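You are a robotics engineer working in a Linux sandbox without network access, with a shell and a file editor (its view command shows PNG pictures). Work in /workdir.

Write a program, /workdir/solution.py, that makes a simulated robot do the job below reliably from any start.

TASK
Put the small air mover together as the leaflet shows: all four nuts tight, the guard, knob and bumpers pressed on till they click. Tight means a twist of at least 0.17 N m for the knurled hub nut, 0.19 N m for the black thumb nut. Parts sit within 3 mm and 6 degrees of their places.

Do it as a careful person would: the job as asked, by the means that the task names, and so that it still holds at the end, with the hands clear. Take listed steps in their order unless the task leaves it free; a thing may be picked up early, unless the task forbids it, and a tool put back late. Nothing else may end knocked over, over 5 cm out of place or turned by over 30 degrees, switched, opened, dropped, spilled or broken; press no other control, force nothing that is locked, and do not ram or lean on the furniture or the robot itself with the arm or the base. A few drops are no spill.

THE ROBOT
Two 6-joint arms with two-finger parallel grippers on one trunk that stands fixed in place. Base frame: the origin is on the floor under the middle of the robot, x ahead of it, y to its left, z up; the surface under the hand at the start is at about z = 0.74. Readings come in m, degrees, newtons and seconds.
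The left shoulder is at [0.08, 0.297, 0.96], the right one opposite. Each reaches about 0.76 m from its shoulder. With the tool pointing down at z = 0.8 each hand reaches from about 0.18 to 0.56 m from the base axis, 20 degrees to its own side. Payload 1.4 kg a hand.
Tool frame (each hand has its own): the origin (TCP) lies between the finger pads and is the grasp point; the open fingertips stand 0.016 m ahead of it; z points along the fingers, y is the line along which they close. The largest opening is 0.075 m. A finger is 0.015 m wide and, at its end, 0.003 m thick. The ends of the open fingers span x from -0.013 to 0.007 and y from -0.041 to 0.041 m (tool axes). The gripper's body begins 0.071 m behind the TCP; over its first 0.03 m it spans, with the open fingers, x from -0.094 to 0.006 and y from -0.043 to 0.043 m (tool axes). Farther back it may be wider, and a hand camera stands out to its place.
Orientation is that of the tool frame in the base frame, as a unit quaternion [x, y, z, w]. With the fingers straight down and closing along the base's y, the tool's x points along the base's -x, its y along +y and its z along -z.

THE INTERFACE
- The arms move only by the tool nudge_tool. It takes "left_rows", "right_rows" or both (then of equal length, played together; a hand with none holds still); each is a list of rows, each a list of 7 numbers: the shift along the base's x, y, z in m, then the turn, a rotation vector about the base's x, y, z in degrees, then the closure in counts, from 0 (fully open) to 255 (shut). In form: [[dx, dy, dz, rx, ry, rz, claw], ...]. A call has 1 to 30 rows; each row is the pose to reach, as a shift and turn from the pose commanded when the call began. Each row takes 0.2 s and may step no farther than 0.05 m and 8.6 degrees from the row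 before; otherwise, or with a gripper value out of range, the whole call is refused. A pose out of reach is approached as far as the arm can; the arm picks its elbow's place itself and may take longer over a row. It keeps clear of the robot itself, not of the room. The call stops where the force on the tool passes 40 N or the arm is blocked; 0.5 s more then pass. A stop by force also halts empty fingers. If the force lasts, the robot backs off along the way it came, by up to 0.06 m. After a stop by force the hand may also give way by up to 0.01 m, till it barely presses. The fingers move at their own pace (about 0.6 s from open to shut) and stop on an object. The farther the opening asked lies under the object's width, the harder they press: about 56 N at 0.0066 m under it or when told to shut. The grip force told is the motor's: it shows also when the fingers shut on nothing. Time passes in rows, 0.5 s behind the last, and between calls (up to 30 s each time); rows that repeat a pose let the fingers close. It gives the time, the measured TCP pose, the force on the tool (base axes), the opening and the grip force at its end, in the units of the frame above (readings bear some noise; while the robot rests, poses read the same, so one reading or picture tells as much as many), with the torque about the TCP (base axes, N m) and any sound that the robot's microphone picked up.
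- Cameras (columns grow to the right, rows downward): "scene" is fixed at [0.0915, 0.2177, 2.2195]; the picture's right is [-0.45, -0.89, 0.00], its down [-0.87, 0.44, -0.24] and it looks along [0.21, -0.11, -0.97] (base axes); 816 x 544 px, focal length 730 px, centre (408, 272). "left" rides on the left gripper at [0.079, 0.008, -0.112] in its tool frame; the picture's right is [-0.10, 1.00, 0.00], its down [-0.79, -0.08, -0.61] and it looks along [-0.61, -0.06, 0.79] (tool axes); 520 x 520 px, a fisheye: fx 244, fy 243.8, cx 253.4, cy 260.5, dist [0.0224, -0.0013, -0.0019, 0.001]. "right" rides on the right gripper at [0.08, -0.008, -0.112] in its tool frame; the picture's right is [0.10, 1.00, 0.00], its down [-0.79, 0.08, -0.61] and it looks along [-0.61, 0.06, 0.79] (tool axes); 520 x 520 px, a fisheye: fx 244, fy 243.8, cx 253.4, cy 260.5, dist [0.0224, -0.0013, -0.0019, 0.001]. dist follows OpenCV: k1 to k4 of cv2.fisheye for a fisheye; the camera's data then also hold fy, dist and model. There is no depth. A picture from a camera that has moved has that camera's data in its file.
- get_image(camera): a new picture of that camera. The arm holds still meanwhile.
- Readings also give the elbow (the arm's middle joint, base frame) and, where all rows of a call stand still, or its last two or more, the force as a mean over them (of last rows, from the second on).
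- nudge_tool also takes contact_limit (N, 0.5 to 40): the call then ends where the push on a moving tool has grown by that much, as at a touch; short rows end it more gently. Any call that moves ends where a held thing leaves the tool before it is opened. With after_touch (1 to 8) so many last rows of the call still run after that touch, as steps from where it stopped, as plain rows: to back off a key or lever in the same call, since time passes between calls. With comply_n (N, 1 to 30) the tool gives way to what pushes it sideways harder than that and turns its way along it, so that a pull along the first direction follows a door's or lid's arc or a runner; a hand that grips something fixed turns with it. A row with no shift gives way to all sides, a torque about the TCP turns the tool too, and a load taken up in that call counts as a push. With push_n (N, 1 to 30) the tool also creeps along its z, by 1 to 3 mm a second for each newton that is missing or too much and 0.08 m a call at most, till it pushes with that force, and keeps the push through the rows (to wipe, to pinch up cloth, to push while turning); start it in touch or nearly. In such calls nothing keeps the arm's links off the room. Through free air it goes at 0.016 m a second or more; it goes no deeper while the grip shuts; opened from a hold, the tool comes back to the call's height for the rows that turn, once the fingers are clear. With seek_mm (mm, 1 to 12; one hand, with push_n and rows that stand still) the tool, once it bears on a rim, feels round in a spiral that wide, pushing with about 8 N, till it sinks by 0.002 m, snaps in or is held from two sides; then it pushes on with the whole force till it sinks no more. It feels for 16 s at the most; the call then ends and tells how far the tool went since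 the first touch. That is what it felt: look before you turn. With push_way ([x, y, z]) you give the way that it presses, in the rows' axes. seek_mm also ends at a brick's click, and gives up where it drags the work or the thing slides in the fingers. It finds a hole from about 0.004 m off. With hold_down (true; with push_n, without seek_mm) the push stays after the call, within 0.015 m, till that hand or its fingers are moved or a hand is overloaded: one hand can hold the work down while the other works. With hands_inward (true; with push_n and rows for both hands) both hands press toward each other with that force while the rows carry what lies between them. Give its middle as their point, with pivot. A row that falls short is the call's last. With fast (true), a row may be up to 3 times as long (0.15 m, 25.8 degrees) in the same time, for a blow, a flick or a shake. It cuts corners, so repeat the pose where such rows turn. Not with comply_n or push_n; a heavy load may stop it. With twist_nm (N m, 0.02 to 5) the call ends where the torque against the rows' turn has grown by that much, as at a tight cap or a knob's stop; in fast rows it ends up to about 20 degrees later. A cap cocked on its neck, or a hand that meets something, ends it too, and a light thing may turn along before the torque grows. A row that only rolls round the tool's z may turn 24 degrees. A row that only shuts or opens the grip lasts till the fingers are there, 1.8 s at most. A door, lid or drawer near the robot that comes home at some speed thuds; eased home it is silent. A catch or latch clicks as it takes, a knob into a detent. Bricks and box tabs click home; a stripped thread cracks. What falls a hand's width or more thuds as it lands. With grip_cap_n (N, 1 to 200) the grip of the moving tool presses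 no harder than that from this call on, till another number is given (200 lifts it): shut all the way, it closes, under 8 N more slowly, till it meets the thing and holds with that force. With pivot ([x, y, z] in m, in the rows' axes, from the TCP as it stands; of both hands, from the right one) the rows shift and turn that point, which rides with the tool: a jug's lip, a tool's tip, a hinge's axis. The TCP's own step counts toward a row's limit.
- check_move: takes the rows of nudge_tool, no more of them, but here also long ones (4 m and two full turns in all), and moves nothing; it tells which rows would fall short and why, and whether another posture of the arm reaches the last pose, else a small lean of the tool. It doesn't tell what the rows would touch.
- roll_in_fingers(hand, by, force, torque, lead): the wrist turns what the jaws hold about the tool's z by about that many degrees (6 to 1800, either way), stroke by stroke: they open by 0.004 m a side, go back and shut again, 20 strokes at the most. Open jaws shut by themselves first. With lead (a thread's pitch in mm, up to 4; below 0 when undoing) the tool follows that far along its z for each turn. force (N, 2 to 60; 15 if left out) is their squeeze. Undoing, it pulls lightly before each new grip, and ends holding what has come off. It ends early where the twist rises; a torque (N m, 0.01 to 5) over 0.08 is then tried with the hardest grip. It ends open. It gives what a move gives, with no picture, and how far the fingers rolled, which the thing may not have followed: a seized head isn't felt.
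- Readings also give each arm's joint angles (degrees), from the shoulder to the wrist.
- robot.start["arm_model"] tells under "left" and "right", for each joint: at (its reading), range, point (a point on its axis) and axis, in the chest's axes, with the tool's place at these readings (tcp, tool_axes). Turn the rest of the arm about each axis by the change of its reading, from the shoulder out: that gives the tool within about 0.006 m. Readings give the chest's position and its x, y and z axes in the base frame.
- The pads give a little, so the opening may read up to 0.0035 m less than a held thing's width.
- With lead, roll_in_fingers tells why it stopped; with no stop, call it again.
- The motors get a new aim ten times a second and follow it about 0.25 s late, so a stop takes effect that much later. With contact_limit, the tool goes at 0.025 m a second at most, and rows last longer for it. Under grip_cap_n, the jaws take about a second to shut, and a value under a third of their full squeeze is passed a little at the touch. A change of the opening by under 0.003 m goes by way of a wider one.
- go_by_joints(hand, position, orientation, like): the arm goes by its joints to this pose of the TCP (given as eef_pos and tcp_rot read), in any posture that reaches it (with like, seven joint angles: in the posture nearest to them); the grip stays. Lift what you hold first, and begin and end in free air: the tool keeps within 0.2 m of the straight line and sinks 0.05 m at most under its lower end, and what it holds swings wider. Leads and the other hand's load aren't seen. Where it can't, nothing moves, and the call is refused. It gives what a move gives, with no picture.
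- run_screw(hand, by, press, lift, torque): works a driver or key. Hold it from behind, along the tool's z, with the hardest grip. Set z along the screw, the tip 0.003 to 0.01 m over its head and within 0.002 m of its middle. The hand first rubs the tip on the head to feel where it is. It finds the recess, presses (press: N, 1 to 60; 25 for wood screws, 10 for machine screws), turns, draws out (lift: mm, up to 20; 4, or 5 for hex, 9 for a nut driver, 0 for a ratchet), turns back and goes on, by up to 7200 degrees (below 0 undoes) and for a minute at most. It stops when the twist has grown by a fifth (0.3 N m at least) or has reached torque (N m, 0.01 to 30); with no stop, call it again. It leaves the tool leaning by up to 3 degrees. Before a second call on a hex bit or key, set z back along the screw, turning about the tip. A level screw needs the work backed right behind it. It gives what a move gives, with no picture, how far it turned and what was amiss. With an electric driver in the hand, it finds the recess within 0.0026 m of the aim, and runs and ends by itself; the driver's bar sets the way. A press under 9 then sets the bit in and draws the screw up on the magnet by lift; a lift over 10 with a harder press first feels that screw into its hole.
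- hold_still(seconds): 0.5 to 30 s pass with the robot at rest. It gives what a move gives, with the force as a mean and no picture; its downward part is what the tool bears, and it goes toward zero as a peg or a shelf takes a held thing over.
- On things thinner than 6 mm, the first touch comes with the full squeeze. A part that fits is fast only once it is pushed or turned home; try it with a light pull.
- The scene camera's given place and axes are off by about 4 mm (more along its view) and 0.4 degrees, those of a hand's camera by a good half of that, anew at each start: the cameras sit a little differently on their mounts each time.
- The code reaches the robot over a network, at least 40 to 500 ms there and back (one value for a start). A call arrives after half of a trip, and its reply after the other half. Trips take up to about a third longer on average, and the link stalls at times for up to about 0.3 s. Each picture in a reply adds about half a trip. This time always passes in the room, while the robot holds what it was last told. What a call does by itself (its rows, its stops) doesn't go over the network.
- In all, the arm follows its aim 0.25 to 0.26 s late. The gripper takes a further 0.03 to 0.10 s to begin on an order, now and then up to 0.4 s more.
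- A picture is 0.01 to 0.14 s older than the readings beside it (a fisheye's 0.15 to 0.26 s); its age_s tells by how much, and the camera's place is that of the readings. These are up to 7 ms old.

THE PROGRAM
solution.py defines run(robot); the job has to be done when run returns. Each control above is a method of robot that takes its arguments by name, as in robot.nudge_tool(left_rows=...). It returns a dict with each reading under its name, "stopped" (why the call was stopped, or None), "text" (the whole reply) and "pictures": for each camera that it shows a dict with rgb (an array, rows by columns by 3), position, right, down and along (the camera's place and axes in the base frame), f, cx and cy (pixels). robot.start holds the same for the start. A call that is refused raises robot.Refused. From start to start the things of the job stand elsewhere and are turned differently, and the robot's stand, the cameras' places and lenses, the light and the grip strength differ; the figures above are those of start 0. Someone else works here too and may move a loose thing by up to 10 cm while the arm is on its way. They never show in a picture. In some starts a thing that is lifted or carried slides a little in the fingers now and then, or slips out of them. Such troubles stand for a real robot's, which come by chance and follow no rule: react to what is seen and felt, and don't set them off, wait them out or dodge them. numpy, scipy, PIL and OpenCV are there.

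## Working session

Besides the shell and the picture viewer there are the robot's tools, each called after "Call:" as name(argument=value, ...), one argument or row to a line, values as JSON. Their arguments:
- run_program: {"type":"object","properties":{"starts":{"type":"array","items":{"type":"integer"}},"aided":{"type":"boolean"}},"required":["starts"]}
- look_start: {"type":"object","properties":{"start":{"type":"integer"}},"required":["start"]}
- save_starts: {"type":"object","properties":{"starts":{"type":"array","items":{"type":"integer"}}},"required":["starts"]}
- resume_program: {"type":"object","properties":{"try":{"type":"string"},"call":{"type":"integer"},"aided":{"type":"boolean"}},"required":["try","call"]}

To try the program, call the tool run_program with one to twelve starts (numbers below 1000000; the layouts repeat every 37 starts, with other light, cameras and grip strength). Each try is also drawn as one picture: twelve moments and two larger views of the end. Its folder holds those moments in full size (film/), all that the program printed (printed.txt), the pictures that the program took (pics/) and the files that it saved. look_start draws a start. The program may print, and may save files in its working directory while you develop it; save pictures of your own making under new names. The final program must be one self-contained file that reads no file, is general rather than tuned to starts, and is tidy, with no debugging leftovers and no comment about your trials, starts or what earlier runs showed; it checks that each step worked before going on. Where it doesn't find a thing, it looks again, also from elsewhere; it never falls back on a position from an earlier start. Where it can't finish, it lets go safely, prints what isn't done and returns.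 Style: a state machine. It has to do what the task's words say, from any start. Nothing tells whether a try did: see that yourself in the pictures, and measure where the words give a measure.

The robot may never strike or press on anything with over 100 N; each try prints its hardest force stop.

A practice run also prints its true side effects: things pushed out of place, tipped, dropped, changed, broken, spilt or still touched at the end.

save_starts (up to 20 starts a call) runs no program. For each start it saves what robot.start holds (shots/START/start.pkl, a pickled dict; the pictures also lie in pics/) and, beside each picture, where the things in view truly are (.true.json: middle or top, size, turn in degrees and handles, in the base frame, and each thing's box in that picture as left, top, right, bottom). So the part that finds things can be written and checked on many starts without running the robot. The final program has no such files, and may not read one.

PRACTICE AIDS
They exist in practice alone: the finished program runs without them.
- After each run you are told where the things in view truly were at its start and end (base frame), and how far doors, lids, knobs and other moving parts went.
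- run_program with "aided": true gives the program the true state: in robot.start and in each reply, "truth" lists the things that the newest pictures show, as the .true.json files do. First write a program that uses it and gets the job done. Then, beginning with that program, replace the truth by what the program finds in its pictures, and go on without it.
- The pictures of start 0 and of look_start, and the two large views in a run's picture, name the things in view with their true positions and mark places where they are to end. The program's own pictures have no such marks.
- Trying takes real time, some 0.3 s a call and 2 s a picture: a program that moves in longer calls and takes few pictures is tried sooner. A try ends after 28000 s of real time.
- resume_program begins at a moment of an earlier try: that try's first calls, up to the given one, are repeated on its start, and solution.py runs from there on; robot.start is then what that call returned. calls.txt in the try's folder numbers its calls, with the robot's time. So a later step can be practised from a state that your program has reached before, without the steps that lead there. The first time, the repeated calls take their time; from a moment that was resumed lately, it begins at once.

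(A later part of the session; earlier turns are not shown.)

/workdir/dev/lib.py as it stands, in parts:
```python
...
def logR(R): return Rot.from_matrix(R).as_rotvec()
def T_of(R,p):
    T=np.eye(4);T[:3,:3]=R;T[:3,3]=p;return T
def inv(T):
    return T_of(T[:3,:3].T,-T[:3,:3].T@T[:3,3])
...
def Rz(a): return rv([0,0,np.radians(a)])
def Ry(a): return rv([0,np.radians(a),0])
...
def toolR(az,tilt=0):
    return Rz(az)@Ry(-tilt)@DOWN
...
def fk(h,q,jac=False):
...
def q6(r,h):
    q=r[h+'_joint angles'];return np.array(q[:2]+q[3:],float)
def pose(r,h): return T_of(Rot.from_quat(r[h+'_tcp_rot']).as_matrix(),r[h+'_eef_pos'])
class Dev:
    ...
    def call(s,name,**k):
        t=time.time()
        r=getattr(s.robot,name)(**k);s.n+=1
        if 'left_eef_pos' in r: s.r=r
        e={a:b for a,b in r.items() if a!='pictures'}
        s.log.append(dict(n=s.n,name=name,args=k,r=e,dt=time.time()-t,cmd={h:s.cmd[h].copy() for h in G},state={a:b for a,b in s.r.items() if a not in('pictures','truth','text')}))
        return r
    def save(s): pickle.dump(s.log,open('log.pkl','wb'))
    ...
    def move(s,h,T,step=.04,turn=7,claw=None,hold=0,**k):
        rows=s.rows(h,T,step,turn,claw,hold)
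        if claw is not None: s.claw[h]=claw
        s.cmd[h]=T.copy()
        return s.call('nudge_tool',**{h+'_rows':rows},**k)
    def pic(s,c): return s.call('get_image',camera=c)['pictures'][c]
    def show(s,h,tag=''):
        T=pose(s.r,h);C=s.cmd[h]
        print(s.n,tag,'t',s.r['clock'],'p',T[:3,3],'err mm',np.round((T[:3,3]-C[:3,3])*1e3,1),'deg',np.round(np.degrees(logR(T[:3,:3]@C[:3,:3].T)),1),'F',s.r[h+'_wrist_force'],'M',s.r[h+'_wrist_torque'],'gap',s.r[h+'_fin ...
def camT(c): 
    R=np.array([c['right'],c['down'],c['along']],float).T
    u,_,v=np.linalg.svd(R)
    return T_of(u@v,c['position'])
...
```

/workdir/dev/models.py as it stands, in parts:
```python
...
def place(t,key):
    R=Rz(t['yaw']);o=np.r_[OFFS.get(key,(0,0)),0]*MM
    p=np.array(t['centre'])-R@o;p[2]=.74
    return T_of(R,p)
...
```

View /workdir/v/a.png

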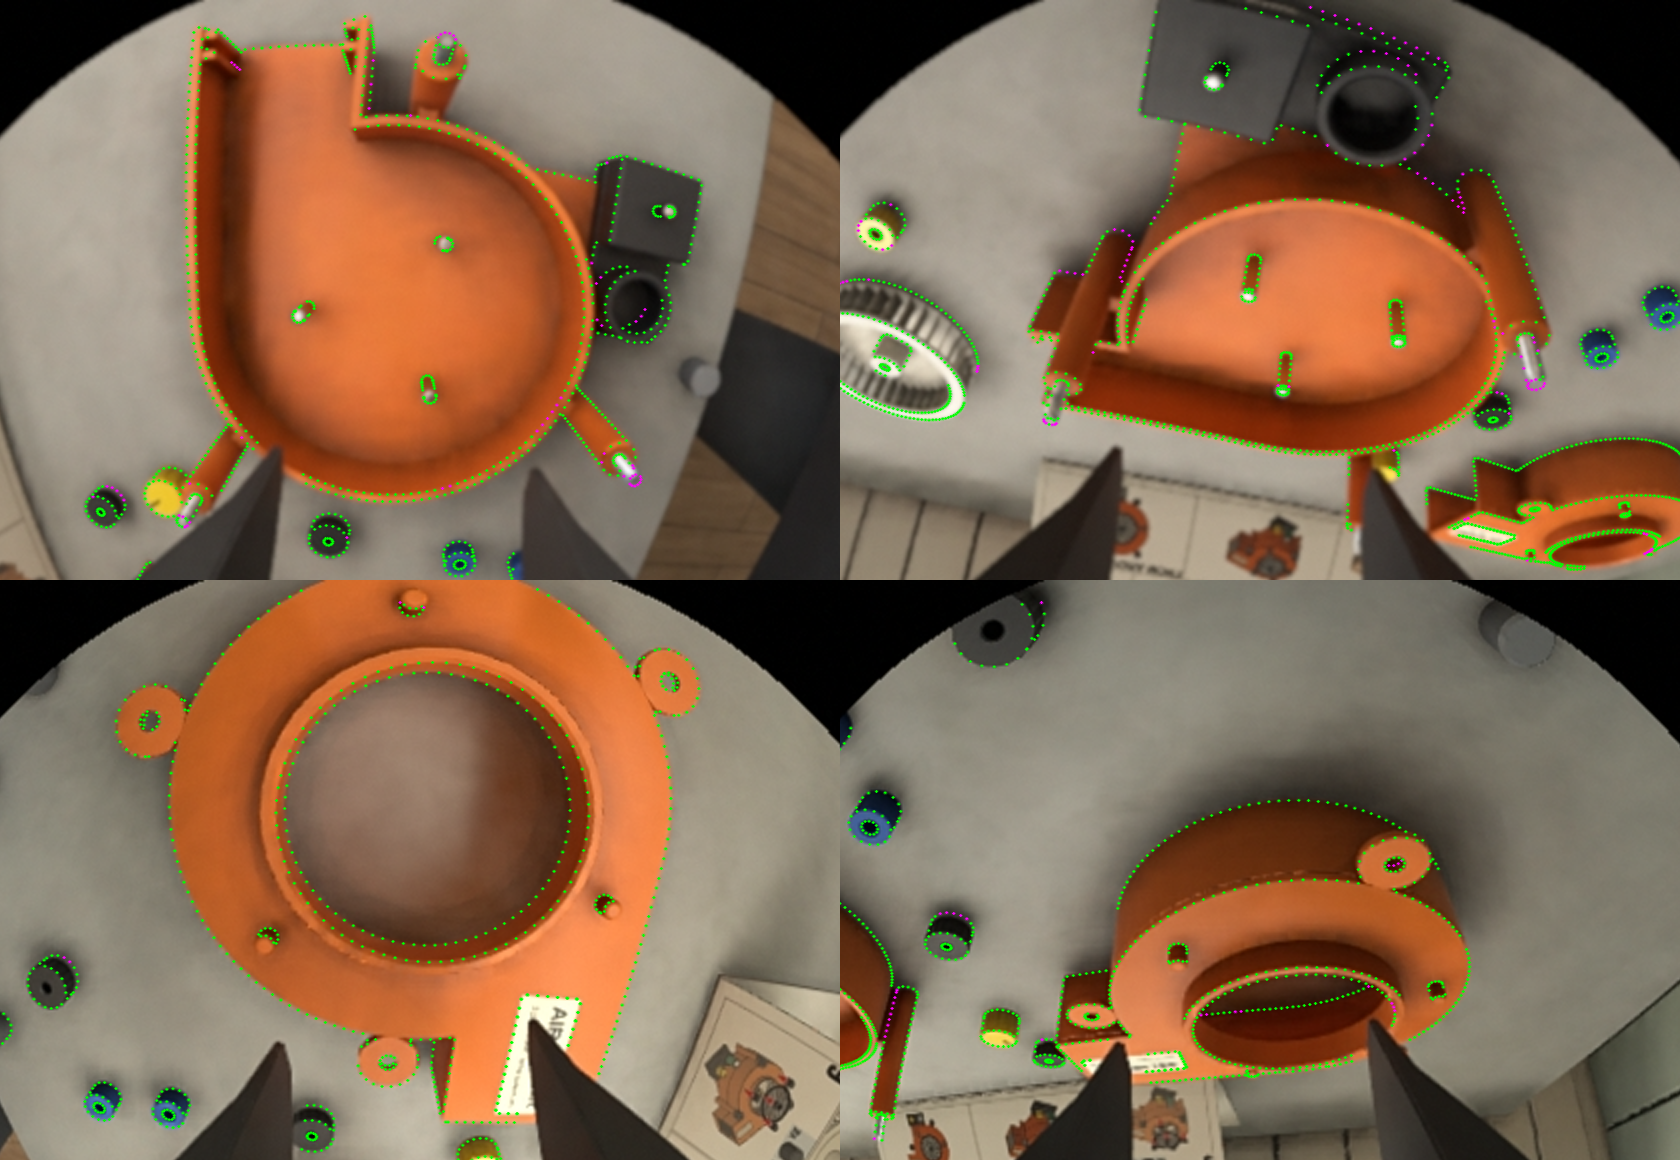

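```bash
cd /workdir/dev; cat > t4.py <<'EOF'
from lib import *
import glob
from scipy.optimize import least_squares
ba=pickle.load(open('ba.pkl','rb'));log=pickle.load(open('/workdir/runs/004_start1/log.pkl','rb'))
fs=[f for f in sorted(glob.glob('/workdir/runs/004_start1/pics/*.png')) if int(f.split('/')[-1][:3])>0]
gi=[i for i,e in enumerate(log) if e['name']=='get_image']
data={'left':[],'right':[]}
for f,i in zip(fs,gi):
    h=log[i]['args']['camera']
    if f not in ba['cams'] or '043' in f or '082' in f: continue
    c=json.load(open(f[:-4]+'.json'));st=log[i]['state'];q=q6(st,h)
    j=i-2
    prev=q6(log[j]['state'],h)
    Tr=pose(st,h);X=inv(Tr)@camT(c);Tt=ba['cams'][f]@inv(X)
    data[h].append((f[-13:-4],q,Tr,Tt,X,np.sign(q-prev),st))
    T,J,_=fk(h,q,True)
    e=np.r_[Tt[:3,3]-Tr[:3,3],logR(Tt[:3,:3]@Tr[:3,:3].T)]
    print(f[-13:-4],q.round(0),'X',X[:3,3]*1e3,'dp',(e[:3]*1e3).round(1),'dr',np.degrees(e[3:]).round(1),'dq',np.degrees(np.linalg.solve(J,e)).round(1),np.sign(q-prev).astype(int))
pickle.dump(data,open('k.pkl','wb'))
EOF
python3 t4.py
```

```text
003_right [12. 10. 96. 74. 90. -9.] X [  79.2001   -7.8298 -112.3488] dp [ 1.2 -2.  -1.9] dr [-1.8  1.1  0.7] dq [ 0.5  1.5 -1.   1.   1.5 -0.2] [ 1  1 -1  1 -1  1]
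006_right [27. 50. 54. 75. 90. 27.] X [  79.1991   -8.2627 -112.1488] dp [ 2.4 -3.7 -4. ] dr [-2.7  0.7  0.7] dq [ 0.2  2.8 -4.1  3.1  2.1 -0.5] [ 1  1 -1  1 -1  1]
008_right [ 44.  49.  57.  74.  90. -46.] X [  79.4391   -8.6293 -112.2475] dp [ 1.8 -5.9 -5.9] dr [-3.4  0.3  0.4] dq [ 0.1  2.6 -2.6  2.6  2.2 -0.2] [ 1 -1  1 -1  1 -1]
011_right [16. 32. 86. 63. 90. 65.] X [  79.3461   -7.8893 -112.0174] dp [ 0.3 -3.  -5. ] dr [-2.4  1.3  0.9] dq [ 0.4  2.1 -2.2  2.1  1.9 -0.5] [-1 -1  1 -1  1  1]
013_right [34. 29. 90. 61. 90. 35.] X [  79.4759   -8.1982 -111.8949] dp [ 2.9 -5.1 -4.8] dr [-2.9  0.6  0.7] dq [ 0.1  2.2 -2.1  2.   2.1 -0.6] [ 1 -1  1 -1 -1 -1]
016_right [ 45.  17. 108.  56.  90. -84.] X [  79.6825   -7.9011 -112.0427] dp [ 2.2 -7.4 -4.1] dr [-3.1 -0.1  0.5] dq [-0.   1.5 -0.4  1.1  2.3 -0.5] [ 1 -1  1 -1 -1 -1]
018_right [ 41.   8. 122.  19. 106.  26.] X [  79.4831   -7.8669 -111.695 ] dp [ 4.2 -7.6 -7. ] dr [-3.2  0.5  0. ] dq [-0.5  2.  -1.2  1.2  1.6 -1.6] [-1 -1  1 -1  1  1]
021_right [ 16.  19. 105.  47.  62. -72.] X [  79.3964   -7.9697 -112.1921] dp [-1.  -0.9 -5. ] dr [-2.4  1.3  0.6] dq [ 0.8  1.7 -1.6  1.9  1.9 -0.1] [-1  1 -1  1 -1 -1]
023_right [ -3.  15. 116.  49.  90.  -4.] X [  79.0159   -8.2583 -112.4114] dp [ 1.8  1.3 -2.4] dr [-1.   1.6  1. ] dq [ 1.   2.  -1.6  1.2  1.1 -0. ] [-1 -1  1  1  1  1]
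026_right [  9.  10. 130.  40.  90. -60.] X [  79.416    -8.242  -111.7922] dp [ 0.4 -1.6 -2.4] dr [-1.7  1.4  0.6] dq [ 0.6  1.9 -1.2  0.9  1.4  0. ] [ 1 -1  1 -1  0 -1]
029_right [-12.  15. 125.  41.  90.  57.] X [  79.4571   -7.5901 -112.0618] dp [ 0.2  0.8 -4.3] dr [-1.   1.9  1. ] dq [ 1.   2.  -1.5  1.2  1.4  0.1] [-1  1 -1  1  1  1]
031_right [  1.  33. 100.  48.  90.   2.] X [  78.9726   -8.0437 -112.3484] dp [ 2.3 -1.1 -2.3] dr [-1.4  1.6  0.4] dq [ 0.5  2.1 -2.6  2.1  1.4  0. ] [ 1  1 -1  1 -1 -1]
033_right [  1.  38. 102.  41.  90.   2.] X [  79.8879   -7.8873 -112.4124] dp [ 2.2 -1.4 -2.1] dr [-1.5  1.8  0.5] dq [ 0.5  2.2 -2.9  2.6  1.4 -0. ] [ 0  1  1 -1  0  0]
036_right [ 1. 34. 91. 55. 90.  2.] X [  79.5384   -7.7889 -111.9308] dp [ 2.1 -0.9 -3. ] dr [-1.4  1.7  0.5] dq [ 0.5  2.3 -2.7  2.2  1.4 -0. ] [ 0 -1 -1  1  0 -1]
038_right [-2. 66. 35. 79. 90. -2.] X [  79.2647   -8.0128 -112.3934] dp [-3.   3.4 -6.2] dr [-1.3  2.3  0.7] dq [ 0.9  3.7 -5.3  4.   1.4  0.2] [-1  1 -1  1  1 -1]
041_right [  7.  58.  52.  70.  90. -82.] X [  79.9858   -8.3264 -111.9494] dp [-1.6  0.6 -3. ] dr [-2.   1.9  0.4] dq [ 0.7  2.6 -3.9  3.4  1.8  0.3] [ 1 -1  1 -1 -1 -1]
046_right [   2.   48.   68.   64.   90. -117.] X [  79.7436   -8.0877 -111.8785] dp [-2.9  0.7 -3.6] dr [-1.3  2.1 -0. ] dq [ 0.5  1.8 -2.3  2.6  1.2  0.6] [ 1 -1  1 -1 -1 -1]
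048_right [ -1.  40.  83.  48.  89. -62.] X [  79.7508   -8.16   -111.8122] dp [-1.   4.7 -3.6] dr [-1.4  2.1  0.7] dq [ 1.1  1.8 -2.2  2.4  1.5  0.2] [-1 -1  1 -1 -1  1]
051_right [-20.  36.  94.  49.  90. -50.] X [  79.3268   -8.2964 -112.0993] dp [ 1.8  5.9 -3.4] dr [-0.1  1.9  0.7] dq [ 1.2  1.8 -1.8  1.8  0.8  0.6] [-1 -1  1  1  1  1]
053_right [-20.  40.  97.  42.  90. -50.] X [  79.3326   -7.8119 -112.1125] dp [1.7 2.3 3.1] dr [-0.6  1.6  0.6] dq [ 0.9  0.9 -2.   2.5  1.2  0.3] [ 0  1  1 -1  0  0]
055_right [-20.  34.  93.  53.  90. -50.] X [  79.518    -8.3977 -111.7071] dp [ 1.7  6.5 -3.6] dr [-0.1  1.9  0.7] dq [ 1.3  1.7 -1.6  1.7  0.8  0.6] [-1 -1 -1  1  0  1]
057_right [ -3.  26. 114.  41.  90. -34.] X [  79.2075   -7.7674 -112.2377] dp [ 1.3  1.7 -2.6] dr [-1.   1.8  0.8] dq [ 0.9  2.  -2.   1.7  1.1  0.2] [ 1 -1  1 -1 -1  1]
060_right [  5.   1. 115.  64.  90. -54.] X [  79.6991   -7.9062 -112.0739] dp [-0.   0.2 -2.8] dr [-1.6  1.3  0.6] dq [ 1.   1.4 -0.5  0.4  1.5  0.4] [ 1 -1  1  1  1 -1]
/062_left [ 8. 39. 67. 74. 90.  7.] X [  80.4033    8.5838 -112.0397] dp [ 1.3 -1.9  0.1] dr [ 0.  -5.1 -0.7] dq [ 0.6 -5.4  8.  -7.7  0.7 -0.1] [ 1  1 -1  1 -1  1]
/065_left [ 7. 55. 54. 72. 90.  7.] X [  80.1409    8.2698 -112.1544] dp [-0.2 -2.7 -0.2] dr [ 0.3 -4.8 -0.7] dq [ 0.7 -6.6 11.4 -9.5  0.9  0. ] [-1  1 -1 -1  0  0]
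/067_left [ 19.  45.  72.  64.  90. -61.] X [  80.1741    7.4507 -112.1259] dp [-0.6 -6.9  0.8] dr [-0.6 -4.8 -0.3] dq [ 1.2 -4.7  7.8 -7.8  1.   1. ] [ 1 -1  1 -1 -1 -1]
/070_left [-6. 40. 81. 60. 90. 74.] X [  79.1743    8.1291 -111.883 ] dp [-1.   3.5  2.4] dr [ 0.9 -4.5 -1. ] dq [-0.3 -4.6  6.8 -6.9  0.4 -1.3] [-1 -1  1 -1  1  1]
/072_left [ 12.   8. 130.  13.  96.  10.] X [  80.2439    8.2011 -112.0412] dp [-0.1 -1.4 11.3] dr [ 0.1 -4.8 -0. ] dq [ 0.8 -4.4  3.8 -4.   1.3  0.2] [ 1 -1  1 -1  1 -1]
/075_left [30. 46. 69. 64. 90.  0.] X [  80.4586    8.1712 -112.0117] dp [ 0.3 -9.4 -0.8] dr [-1.3 -4.9 -0.5] dq [ 1.5 -4.2  6.8 -7.5  1.3  1. ] [ 1  1 -1  1 -1 -1]
/077_left [30. 56. 68. 58. 90. -0.] X [  80.2083    8.338  -111.7717] dp [-0.6 -8.7 -1.6] dr [-1.2 -4.7 -0.8] dq [ 1.5 -4.2  7.5 -8.   1.3  0.8] [-1  1 -1 -1  0 -1]
/079_left [34. 41. 97. 43. 90.  4.] X [  80.1824    7.9796 -111.6265] dp [ 0.7 -8.8 -2. ] dr [-1.4 -4.5 -0.6] dq [ 1.6 -2.7  4.4 -6.2  1.4  1.1] [ 1 -1  1 -1 -1  1]
/084_left [ 33.  20. 112.  48.  90.   4.] X [  80.3694    7.7772 -111.853 ] dp [  0.  -10.7  -1. ] dr [-1.6 -4.9 -0.7] dq [ 2.3 -3.2  3.8 -5.6  1.3  1.6] [-1 -1 -1  1  0 -1]
/086_left [28. 59. 44. 66. 90. -2.] X [  80.1878    7.7569 -112.2871] dp [  1.6 -11.    7.8] dr [-1.6 -5.9 -0.5] dq [  1.5  -8.1  13.7 -11.6   1.5   0.6] [-1  1 -1  1 -1 -1]
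/089_left [26. 69. 39. 58. 90. -3.] X [  80.4346    7.6452 -112.0132] dp [-2.8 -3.5  3.9] dr [-0.8 -5.  -0.2] dq [  0.9 -11.2  21.6 -15.3   1.6   0.3] [-1  1 -1 -1 -1 -1]
/091_left [32. 39. 70. 56. 92. 11.] X [  80.0996    8.0572 -112.251 ] dp [-9.3 -3.1 -7.1] dr [-0.3 -2.8 -0.5] dq [ 1.4 -4.2  8.9 -7.1  1.4  0.6] [ 1 -1  1 -1  1  1]
```

```bash
cd /workdir/dev; cat > t5.py <<'EOF'
from lib import *
from scipy.optimize import least_squares
data=pickle.load(open('k.pkl','rb'))
def feats(h,q,Tr,sg,X):
    T,J,pts=fk(h,q,True)
    C=Tr@X;lever=C[:3,3]-Tr[:3,3]
    def atcam(J): return np.vstack([J[:3]+np.cross(J[3:].T,lever).T,J[3:]])
    Jc=atcam(J);R=Tr[:3,:3];Z=np.zeros((3,3))
    s=1 if h=='left' else -1
    R1=Rz(-s*q[0]);R4=R1@Ry(q[1]+q[2]+q[3]-180)
    F={'joint':Jc*np.radians(1),
     'mountp':np.vstack([R,Z])*1e-3,'mountr':np.vstack([Z,R])*np.radians(1),
     'base':np.vstack([np.eye(3),Z])*1e-3,
     'link1':np.vstack([R1,Z])*1e-3,'link4':np.vstack([R4,Z])*1e-3,
     'rot1':atcam(np.vstack([Z,R1]))*np.radians(1),
     'rotb':atcam(np.vstack([Z,np.eye(3)]))*np.radians(1),
     'lash':Jc*sg*np.radians(1)}
    # gravity: masses at the elbow, wrist, tool
    m=[(pts[2],1.2),(pts[3],1.0),((pts[4]+T[:3,3])/2,.9)];tau=np.zeros(6)
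    for j,start in((1,0),(2,1),(3,2),(4,2)):
        tau[j]=sum(np.cross(p-pts[j],[0,0,-9.8*w])@J[3:,j] for p,w in m[start:])
    F['grav']=(Jc*tau)[:,1:5]*np.radians(1)
    return F
for h in data:
    Xm=T_of(Rot.from_matrix([d[4][:3,:3] for d in data[h]]).mean().as_matrix(),np.mean([d[4][:3,3] for d in data[h]],0))
    D=[d for d in data[h] if '091' not in d[0] and '053' not in d[0]]
    for sets in(['joint','mountp','mountr'],['joint','mountp','mountr','base'],['joint','mountp','mountr','link1'],['joint','mountp','mountr','link4'],['joint','mountp','mountr','rot1'],['joint','mountp','mountr','grav'],['joint','mountp','mountr','base','grav'],['joint','mountp','mountr','base','grav','lash'],['joint','mountp','mountr','base','grav','link4']):
        A=[];b=[]
        for n,q,Tr,Tt,X,sg,st in D:
            F=feats(h,q,Tr,sg,Xm);C=Tr@Xm;Ct=Tt@X
            w=np.array([1e3]*3+[np.degrees(1)*3]*3)
            A.append(np.hstack([F[k] for k in sets])*w[:,None]);b.append(np.r_[Ct[:3,3]-C[:3,3],logR(Ct[:3,:3]@C[:3,:3].T)]*w)
        A=np.vstack(A);b=np.concatenate(b);pr=np.concatenate([[dict(mountr=3,mountp=.3).get(k,.03)]*F[k].shape[1] for k in sets])
        x=np.linalg.solve(A.T@A+np.diag(pr**2),A.T@b);r=(b-A@x).reshape(-1,6)
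        i=0;o=''
        for k in sets: o+=f' {k}{x[i:i+F[k].shape[1]].round(2)}';i+=F[k].shape[1]
        print(h,'res',(r.std(0)/[1,1,1,3,3,3]).round(2),o)
EOF
python3 t5.py
```

```text
left res [4.11 4.99 3.8  0.53 0.43 0.16]  joint[ 0.6  -3.19  4.76 -5.08  0.65  0.05] mountp[ 0.8  -3.34  2.22] mountr[-0.39 -1.11  0.08]
left res [1.02 1.49 1.03 0.26 0.36 0.15]  joint[ 0.05  0.19 -0.77 -4.36  0.76 -0.61] mountp[-1.85 -0.1  -2.3 ] mountr[-0.32  0.06  0.  ] base[-22.36  -0.09  -1.03]
left res [1.59 3.28 0.95 0.25 0.36 0.15]  joint[ 0.05  0.06 -1.38 -3.67  0.74 -0.56] mountp[-7.02 -2.31 -4.7 ] mountr[-0.34  0.09  0.04] link1[-25.5   -5.72  -7.17]
left res [1.82 3.32 3.41 0.27 0.35 0.15]  joint[-0.1   0.19  0.07 -5.13  0.76 -0.7 ] mountp[-7.29 -2.39  2.24] mountr[-0.31 -0.    0.05] link4[-23.85  -6.94   8.46]
left res [1.8  3.34 3.45 0.25 0.37 0.22]  joint[ 0.41  0.16 -0.    0.54 -0.15 -0.48] mountp[-7.04 -2.77 -2.09] mountr[-0.34  0.13  0.05] rot1[ 0.91 -5.73  0.37]
left res [3.42 4.55 2.32 0.54 0.96 0.15]  joint[ 0.58 -7.89  2.11 -4.07  0.69  0.02] mountp[-1.13 -3.75  9.92] mountr[-0.4  -1.09  0.09] grav[ 0.34  0.69  2.   -3.3 ]
left res [1.06 1.47 0.92 0.23 0.34 0.15]  joint[ 0.04 -0.24  0.62 -3.6   0.8  -0.61] mountp[-2.21 -0.14 -1.97] mountr[-0.28 -0.23  0.  ] base[-22.31  -0.18  -3.39] grav[ 0.04 -0.41  0.51 -2.36]
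left res [0.78 1.38 0.94 0.19 0.28 0.1 ]  joint[ 0.02 -0.66  0.61 -3.79  0.75 -0.66] mountp[-2.33 -0.26 -2.69] mountr[-0.25 -0.19  0.  ] base[-22.11  -0.25  -3.97] grav[ 0.08 -0.38  0.4  -1.51] lash[-0.05 -0.15 -0.14 -0.27 -0.18 -0.08]
left res [0.93 1.36 1.06 0.22 0.34 0.15]  joint[ 0.08  0.12  1.3  -3.66  0.8  -0.56] mountp[-2.67 -0.67  0.45] mountr[-0.28 -0.12  0.01] base[-20.93  -1.92  -3.93] grav[ 0.04 -0.65  0.67 -1.68] link4[-3.56  1.88  4.31]
right res [1.19 2.8  1.56 0.46 0.21 0.22]  joint[ 0.42  1.3  -1.62  2.14  1.6  -0.23] mountp[-2.37  0.69  3.33] mountr[-0.09 -0.05 -0.01]
right res [0.9  1.08 1.07 0.42 0.21 0.23]  joint[ 0.53 -0.03 -0.09  2.18  1.61 -0.12] mountp[-1.56  1.    1.73] mountr[-0.03 -0.2  -0.02] base[ 7.58  0.52 -4.06]
right res [1.   2.81 1.02 0.41 0.21 0.23]  joint[ 0.26  0.22 -0.6   2.39  1.62 -0.38] mountp[-2.08  0.94  1.41] mountr[-0.06 -0.17 -0.02] link1[ 5.25  1.07 -4.84]
right res [1.04 2.79 1.31 0.42 0.21 0.23]  joint[ 0.29  0.44 -0.41  1.97  1.63 -0.36] mountp[-1.85  0.95  4.44] mountr[-0.07 -0.16 -0.01] link4[4.96 0.95 0.22]
right res [1.05 2.72 1.17 0.41 0.22 0.22]  joint[-0.03  0.43 -0.41  0.8   0.56 -0.14] mountp[-1.82  0.51  3.55] mountr[-0.08 -0.19 -0.01] rot1[-1.14  1.2   0.51]
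right res [1.35 2.7  1.2  0.43 0.31 0.22]  joint[ 0.43  1.91 -2.66  2.1   1.62 -0.22] mountp[-2.05  0.73  2.92] mountr[-0.09  0.06 -0.01] grav[-0.07  0.24  0.62  1.08]
right res [0.83 0.95 1.02 0.4  0.16 0.22]  joint[ 0.46 -0.98 -0.43  2.51  1.62 -0.19] mountp[-1.3   0.87  3.04] mountr[-0.05 -0.04 -0.01] base[ 8.15  1.21 -4.7 ] grav[0.07 0.08 0.8  0.83]
right res [0.72 0.86 0.89 0.38 0.18 0.14]  joint[ 0.41 -0.82 -0.67  2.53  1.62 -0.26] mountp[-1.44  0.69  2.13] mountr[-0.02 -0.06 -0.01] base[ 7.58  1.73 -5.54] grav[0.06 0.1  0.52 0.83] lash[-0.11 -0.04 -0.01 -0.08 -0.13 -0.13]
right res [0.73 0.94 0.97 0.4  0.16 0.22]  joint[ 0.44 -0.5  -0.53  2.53  1.62 -0.21] mountp[-1.36  0.82  3.58] mountr[-0.06 -0.01 -0.01] base[ 8.89  1.23 -5.78] grav[0.05 0.   0.82 1.03] link4[-2.29  0.27  2.27]
```

```bash
cd /workdir; python3 - <<'EOF'
s=open('dev/lib.py').read()
s=s.replace("""    def pic(s,c): return s.call('get_image',camera=c)['pictures'][c]""","""    def pic(s,c):
        p=s.call('get_image',camera=c)['pictures'][c];s.log[-1]['pic']=p;return p""")
open('dev/lib.py','w').write(s)
EOF
cat > solution.py <<'EOF'
import sys;sys.path.insert(0,'/workdir/dev')
from models import *
def run(robot):
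    D=Dev(robot);print('began',time.time())
    th=robot.start['truth'];L=place([t for t in th if t['name']=='lower fan shell'][0],'lower')
    def go(h,p,az,tilt,**k):
        T=T_of(toolR(az,tilt),p);D.move(h,T,**k);D.show(h)
    if abs(L[1,3]+.1)<.03:
        # pictures of the left gripper by the right camera
        go('left',[.38,.05,.90],0,0);go('right',[.36,-.06,.93],80,35);D.pic('right');D.pic('scene')
        go('left',[.38,.05,.90],-70,0);D.pic('right');D.pic('scene')
        go('left',[.38,.08,.90],60,0);D.pic('right')
        go('left',[.33,.3,.93],0,0,claw=255,hold=5);D.pic('left')
        go('left',[.33,.3,.93],0,0,claw=180,hold=5);D.pic('left')
        go('right',[.33,-.2,.93],0,0,claw=255,hold=5);D.pic('right')
        go('right',[.33,-.2,.93],0,0,claw=180,hold=5);D.pic('right')
        p=np.array([.43,-.15,.88]);go('right',p,20,0)
        for ax in range(3):
            for d in(1,1,1,1,-1,-1,-1,-1,-1,-1,2):
                p[ax]+=d*1e-3;print('step',ax,d,end=' ');go('right',p,20,0)
    else:
        c=L[:3,3];p=c+[0,0,0]+L[:3,:3]@[.09*np.cos(1.57),.088,0]
        go('left',[.3,.35,.97],0,0)
        p=c+L[:3,:3]@[-.088,0,0];print(p)
        go('left',p+[0,0,.15],0,0);go('left',p+[0,0,.025],0,0,step=.02);go('left',p+[0,0,.025],0,0,claw=255,hold=6)
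        print(D.r['text'])
        go('left',p+[0,0,.04],0,0,step=.005,hold=3);D.pic('scene');print(D.r['text']);print(D.r['truth'][0])
        go('left',p+[0.0,0.07,.04],-40,0,step=.01,turn=3,hold=3);print(D.r['text'])
        go('left',p+[0.0,0.07,.025],-40,0,step=.005,hold=3)
        go('left',p+[0.0,0.07,.025],-40,0,claw=0,hold=5)
        go('left',p+[0.0,0.07,.16],-40,0)
    D.save()
    print('real',time.time()-D.t0)
EOF
```

```text
(no output)
```

Call:
run_program(
  starts=[1,5],
  aided=true,
)

```text
start 1: the program ran to its end; ended at 20 s after 10 calls; force stops 0; side effects: none; picture: runs/005_start1/film.png
truly, at the start (base frame, m): lower fan shell middle [0.385, -0.078, 0.792], turned -89.0 degrees; rubber motor mount middle [0.308, 0.101, 0.747], turned -76.0 degrees; rubber motor mount middle [0.271, 0.29, 0.747], turned -141.0 degrees; rubber motor mount middle [0.353, 0.097, 0.747], turned -170.0 degrees; fan motor middle [0.307, -0.321, 0.771], turned -140.0 degrees; white impeller middle [0.521, -0.322, 0.754], turned -103.0 degrees; green capacitor middle [0.352, -0.43, 0.763], turned 79.0 degrees; snout grille middle [0.535, -0.435, 0.784], turned -90.0 degrees; upper fan shell middle [0.476, 0.237, 0.771], turned -90.0 degrees; knurled hub nut middle [0.403, -0.288, 0.747], turned -176.0 degrees; inlet guard middle [0.392, -0.547, 0.753], turned -70.0 degrees; yellow speed knob middle [0.541, 0.059, 0.749], turned -60.0 degrees; black thumb nut middle [0.3, 0.181, 0.748], turned -179.0 degrees; black thumb nut middle [0.593, 0.074, 0.748], turned 66.0 degrees; black thumb nut middle [0.437, 0.084, 0.748], turned -37.0 degrees; rubber bumper middle [0.243, 0.154, 0.749], turned -41.0 degrees
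truly, at the end (base frame, m): lower fan shell middle [0.343, -0.011, 0.792], turned -112.0 degrees; rubber motor mount middle [0.308, 0.101, 0.747], turned -76.0 degrees; rubber motor mount middle [0.271, 0.29, 0.747], turned -141.0 degrees; rubber motor mount middle [0.353, 0.099, 0.747], turned -169.0 degrees; fan motor middle [0.307, -0.321, 0.771], turned -140.0 degrees; white impeller middle [0.521, -0.322, 0.754], turned -103.0 degrees; green capacitor middle [0.352, -0.43, 0.763], turned 79.0 degrees; snout grille middle [0.535, -0.435, 0.784], turned -90.0 degrees; upper fan shell middle [0.476, 0.237, 0.771], turned -90.0 degrees; knurled hub nut middle [0.403, -0.288, 0.747], turned -176.0 degrees; inlet guard middle [0.392, -0.547, 0.753], turned -70.0 degrees; yellow speed knob middle [0.541, 0.059, 0.749], turned -60.0 degrees; black thumb nut middle [0.3, 0.181, 0.748], turned -179.0 degrees; black thumb nut middle [0.593, 0.074, 0.748], turned 66.0 degrees; black thumb nut middle [0.437, 0.084, 0.748], turned -37.0 degrees; rubber bumper middle [0.243, 0.154, 0.749], turned -41.0 degrees
] gap 0.0077  2.7s
clock: 10.6
left_eef_pos: [0.4097, 0.0361, 0.7752]
left_tcp_rot: [0.011, 1.0, 0.013, 0.01]
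left_wrist_force: [-9.5, 3.0, -7.4]
left_mean force: [-8.32, 2.48, -6.76]
left_wrist_torque: [0.75, -0.22, -0.27]
left_finger_gap: 0.0077
left_grip_force: 56.3
left_joint angles: [34.6, 56.1, 0.0, 68.8, 55.0, 91.9, 33.3]
left_elbow: [0.2594, 0.1649, 1.1078]
right_eef_pos: [0.2764, -0.4324, 0.9656]
right_tcp_rot: [0.005, 1.0, -0.002, -0.006]
right_wrist_force: [0.0, 0.1, 1.0]
right_mean force: [0.14, -0.17, 0.24]
right_wrist_torque: [-0.02, 0.01, -0.01]
right_finger_gap: 0.0751
right_grip_force: 0.1
right_joint angles: [-26.7, 4.9, 0.0, 102.8, 72.7, 90.5, -26.1]
right_elbow: [0.0961, -0.3197, 1.222]
left joints allow a turn about the tool's z of: [160.0, -80.0]
chest position: [-0.0, -0.0, 0.96]
chest axes: [[1.0, 0.0, -0.0001], [0.0, 1.0, 0.0001], [0.0001, -0.0001, 1.0]]
{'name': 'lower fan shell', 'centre': [0.403, -0.085, 0.792], 'size': [0.225, 0.228, 0.104], 'yaw': -80.0, 'tilt': 0, 'foot_top_z': [0.74, 0.844]}
7  t 14.8 p [0.4078 0.093  0.7747] err mm [ 0.7 -9.9 -5.3] deg [-1.4 -0.5  6.4] F [7.1, -8.2, -6.8] M [0.5, 0.41, 1.01] gap 0.0076  5.6s
clock: 14.8
left_eef_pos: [0.4078, 0.093, 0.7747]
left_tcp_rot: [0.289, 0.957, -0.01, 0.008]
left_wrist_force: [7.1, -8.2, -6.8]
left_mean force: [7.22, -7.95, -6.7]
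left_wrist_torque: [0.5, 0.41, 1.01]
left_finger_gap: 0.0076
left_grip_force: 55.8
left_joint angles: [30.7, 49.3, 0.0, 81.9, 47.7, 89.2, -2.9]
left_elbow: [0.2479, 0.1868, 1.1324]
right_eef_pos: [0.2764, -0.4323, 0.9656]
right_tcp_rot: [0.005, 1.0, -0.002, -0.006]
right_wrist_force: [0.2, -0.7, 0.5]
right_mean force: [0.59, -0.26, -0.01]
right_wrist_torque: [0.0, 0.0, -0.02]
right_finger_gap: 0.0751
right_grip_force: 0.1
right_joint angles: [-26.7, 4.9, 0.0, 102.8, 72.7, 90.5, -26.1]
right_elbow: [0.0961, -0.3197, 1.222]
left joints allow a turn about the tool's z of: [110.0, -130.0]
chest position: [-0.0, -0.0, 0.96]
chest axes: [[1.0, 0.0, -0.0001], [0.0, 1.0, 0.0001], [0.0001, -0.0001, 1.0]]
heard: thud
8  t 16.8 p [0.408  0.0929 0.7721] err mm [  0.9 -10.    7.1] deg [-1.5 -0.4  6.2] F [3.4, -6.3, 14.7] M [0.5, 0.11, 0.94] gap 0.0076  3.3s
9  t 19.0 p [0.4187 0.1039 0.7708] err mm [11.6  1.   5.8] deg [ 0.1 -2.7  2.2] F [-1.8, 7.5, 12.0] M [-1.33, -0.71, 0.43] gap 0.0741  3.2s
10  t 20.4 p [0.413  0.1011 0.8957] err mm [ 5.9 -1.8 -4.3] deg [-0.2 -1.3  0.2] F [0.2, 0.5, -1.4] M [0.03, -0.06, 0.03] gap 0.0753  1.6s
real 27.2384250164032

start 5: the program ran to its end; ended at 20 s after 10 calls; force stops 0; side effects: none; picture: runs/005_start5/film.png
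truly, at the start (base frame, m): lower fan shell middle [0.401, -0.023, 0.792], turned -90.0 degrees; rubber motor mount middle [0.467, 0.482, 0.747], turned -13.0 degrees; rubber motor mount middle [0.315, 0.123, 0.747], turned 64.0 degrees; rubber motor mount middle [0.357, 0.467, 0.747], turned -64.0 degrees; fan motor middle [0.327, -0.222, 0.771], turned -52.0 degrees; white impeller middle [0.537, -0.223, 0.754], turned -85.0 degrees; green capacitor middle [0.402, -0.501, 0.763], turned -47.0 degrees; snout grille middle [0.535, -0.385, 0.784], turned -90.0 degrees; upper fan shell middle [0.476, 0.287, 0.771], turned -90.0 degrees; knurled hub nut middle [0.253, -0.125, 0.747], turned -106.0 degrees; inlet guard middle [0.41, -0.401, 0.753], turned -95.0 degrees; yellow speed knob middle [0.304, 0.333, 0.749], turned -45.0 degrees; black thumb nut middle [0.416, 0.136, 0.748], turned 155.0 degrees; black thumb nut middle [0.588, 0.011, 0.748], turned 70.0 degrees; black thumb nut middle [0.582, 0.133, 0.748], turned -5.0 degrees; rubber bumper middle [0.383, 0.531, 0.749], turned 103.0 degrees
truly, at the end (base frame, m): lower fan shell middle [0.372, 0.049, 0.792], turned -111.0 degrees; rubber motor mount middle [0.467, 0.482, 0.747], turned -13.0 degrees; rubber motor mount middle [0.31, 0.134, 0.747], turned 82.0 degrees; rubber motor mount middle [0.357, 0.467, 0.747], turned -64.0 degrees; fan motor middle [0.327, -0.222, 0.771], turned -52.0 degrees; white impeller middle [0.537, -0.223, 0.754], turned -85.0 degrees; green capacitor middle [0.402, -0.501, 0.763], turned -47.0 degrees; snout grille middle [0.535, -0.385, 0.784], turned -90.0 degrees; upper fan shell middle [0.476, 0.288, 0.771], turned -90.0 degrees; knurled hub nut middle [0.253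, -0.125, 0.747], turned -106.0 degrees; inlet guard middle [0.41, -0.401, 0.753], turned -95.0 degrees; yellow speed knob middle [0.304, 0.333, 0.749], turned -45.0 degrees; black thumb nut middle [0.417, 0.162, 0.748], turned 150.0 degrees; black thumb nut middle [0.588, 0.011, 0.748], turned 70.0 degrees; black thumb nut middle [0.582, 0.133, 0.748], turned -5.0 degrees; rubber bumper middle [0.383, 0.531, 0.749], turned 103.0 degrees
4] gap 0.007  2.5s
clock: 10.4
left_eef_pos: [0.4302, 0.0808, 0.7776]
left_tcp_rot: [0.015, 1.0, -0.012, 0.013]
left_wrist_force: [-1.4, -5.4, -2.2]
left_mean force: [-1.36, -5.84, -1.51]
left_wrist_torque: [0.7, -0.56, -0.44]
left_finger_gap: 0.007
left_grip_force: 54.0
left_joint angles: [27.8, 52.7, 0.0, 74.7, 50.6, 89.5, 26.1]
left_elbow: [0.2627, 0.1919, 1.1217]
right_eef_pos: [0.2817, -0.429, 0.9672]
right_tcp_rot: [0.004, 1.0, -0.004, -0.003]
right_wrist_force: [0.4, -0.6, -0.1]
right_mean force: [-0.12, 0.17, -0.01]
right_wrist_torque: [0.0, -0.02, 0.01]
right_finger_gap: 0.0748
right_grip_force: 0.0
right_joint angles: [-25.7, 5.3, 0.0, 102.1, 72.8, 90.5, -25.3]
right_elbow: [0.0999, -0.3171, 1.2213]
left joints allow a turn about the tool's z of: [150.0, -90.0]
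chest position: [0.0, -0.0001, 0.96]
chest axes: [[1.0, 0.0, 0.0], [0.0, 1.0, 0.0002], [0.0, -0.0002, 1.0]]
{'name': 'lower fan shell', 'centre': [0.427, -0.035, 0.796], 'size': [0.225, 0.228, 0.104], 'yaw': -77.0, 'tilt': 3, 'foot_top_z': [0.738, 0.853]}
7  t 14.6 p [0.4391 0.1424 0.7757] err mm [ 14.1 -15.1  -4.3] deg [-3.  -3.7  4.9] F [3.7, -6.2, -6.8] M [0.14, -0.13, 0.78] gap 0.0063  6.0s
clock: 14.6
left_eef_pos: [0.4391, 0.1424, 0.7757]
left_tcp_rot: [0.301, 0.953, -0.014, 0.039]
left_wrist_force: [3.7, -6.2, -6.8]
left_mean force: [5.2, -6.46, -5.78]
left_wrist_torque: [0.14, -0.13, 0.78]
left_finger_gap: 0.0063
left_grip_force: 53.6
left_joint angles: [23.4, 47.0, 0.0, 85.5, 42.9, 88.9, -11.8]
left_elbow: [0.2591, 0.215, 1.1401]
right_eef_pos: [0.2817, -0.429, 0.9672]
right_tcp_rot: [0.004, 1.0, -0.004, -0.003]
right_wrist_force: [-0.5, -0.3, 0.4]
right_mean force: [0.31, -0.33, 0.0]
right_wrist_torque: [0.0, 0.02, 0.03]
right_finger_gap: 0.0748
right_grip_force: 0.0
right_joint angles: [-25.7, 5.3, 0.0, 102.1, 72.8, 90.5, -25.3]
right_elbow: [0.0999, -0.3171, 1.2213]
left joints allow a turn about the tool's z of: [100.0, -140.0]
chest position: [0.0001, -0.0001, 0.96]
chest axes: [[1.0, 0.0, -0.0001], [0.0, 1.0, 0.0001], [0.0001, -0.0001, 1.0]]
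8  t 16.6 p [0.438  0.143  0.7726] err mm [ 13.  -14.5   7.6] deg [-3.  -3.4  4.8] F [3.7, -5.4, 15.9] M [0.41, 0.3, 0.8] gap 0.0063  4.1s
9  t 18.8 p [0.4454 0.1558 0.7715] err mm [20.4 -1.7  6.5] deg [-0.7 -4.9  2.8] F [3.7, 5.8, 14.5] M [-1.34, -0.56, 0.58] gap 0.0742  4.2s
10  t 20.3 p [0.4271 0.1568 0.8968] err mm [ 2.1 -0.7 -3.2] deg [-0.  -0.7  0.4] F [-0.3, 1.4, -2.8] M [0.02, -0.08, 0.01] gap 0.075  2.1s
real 28.646854877471924
```

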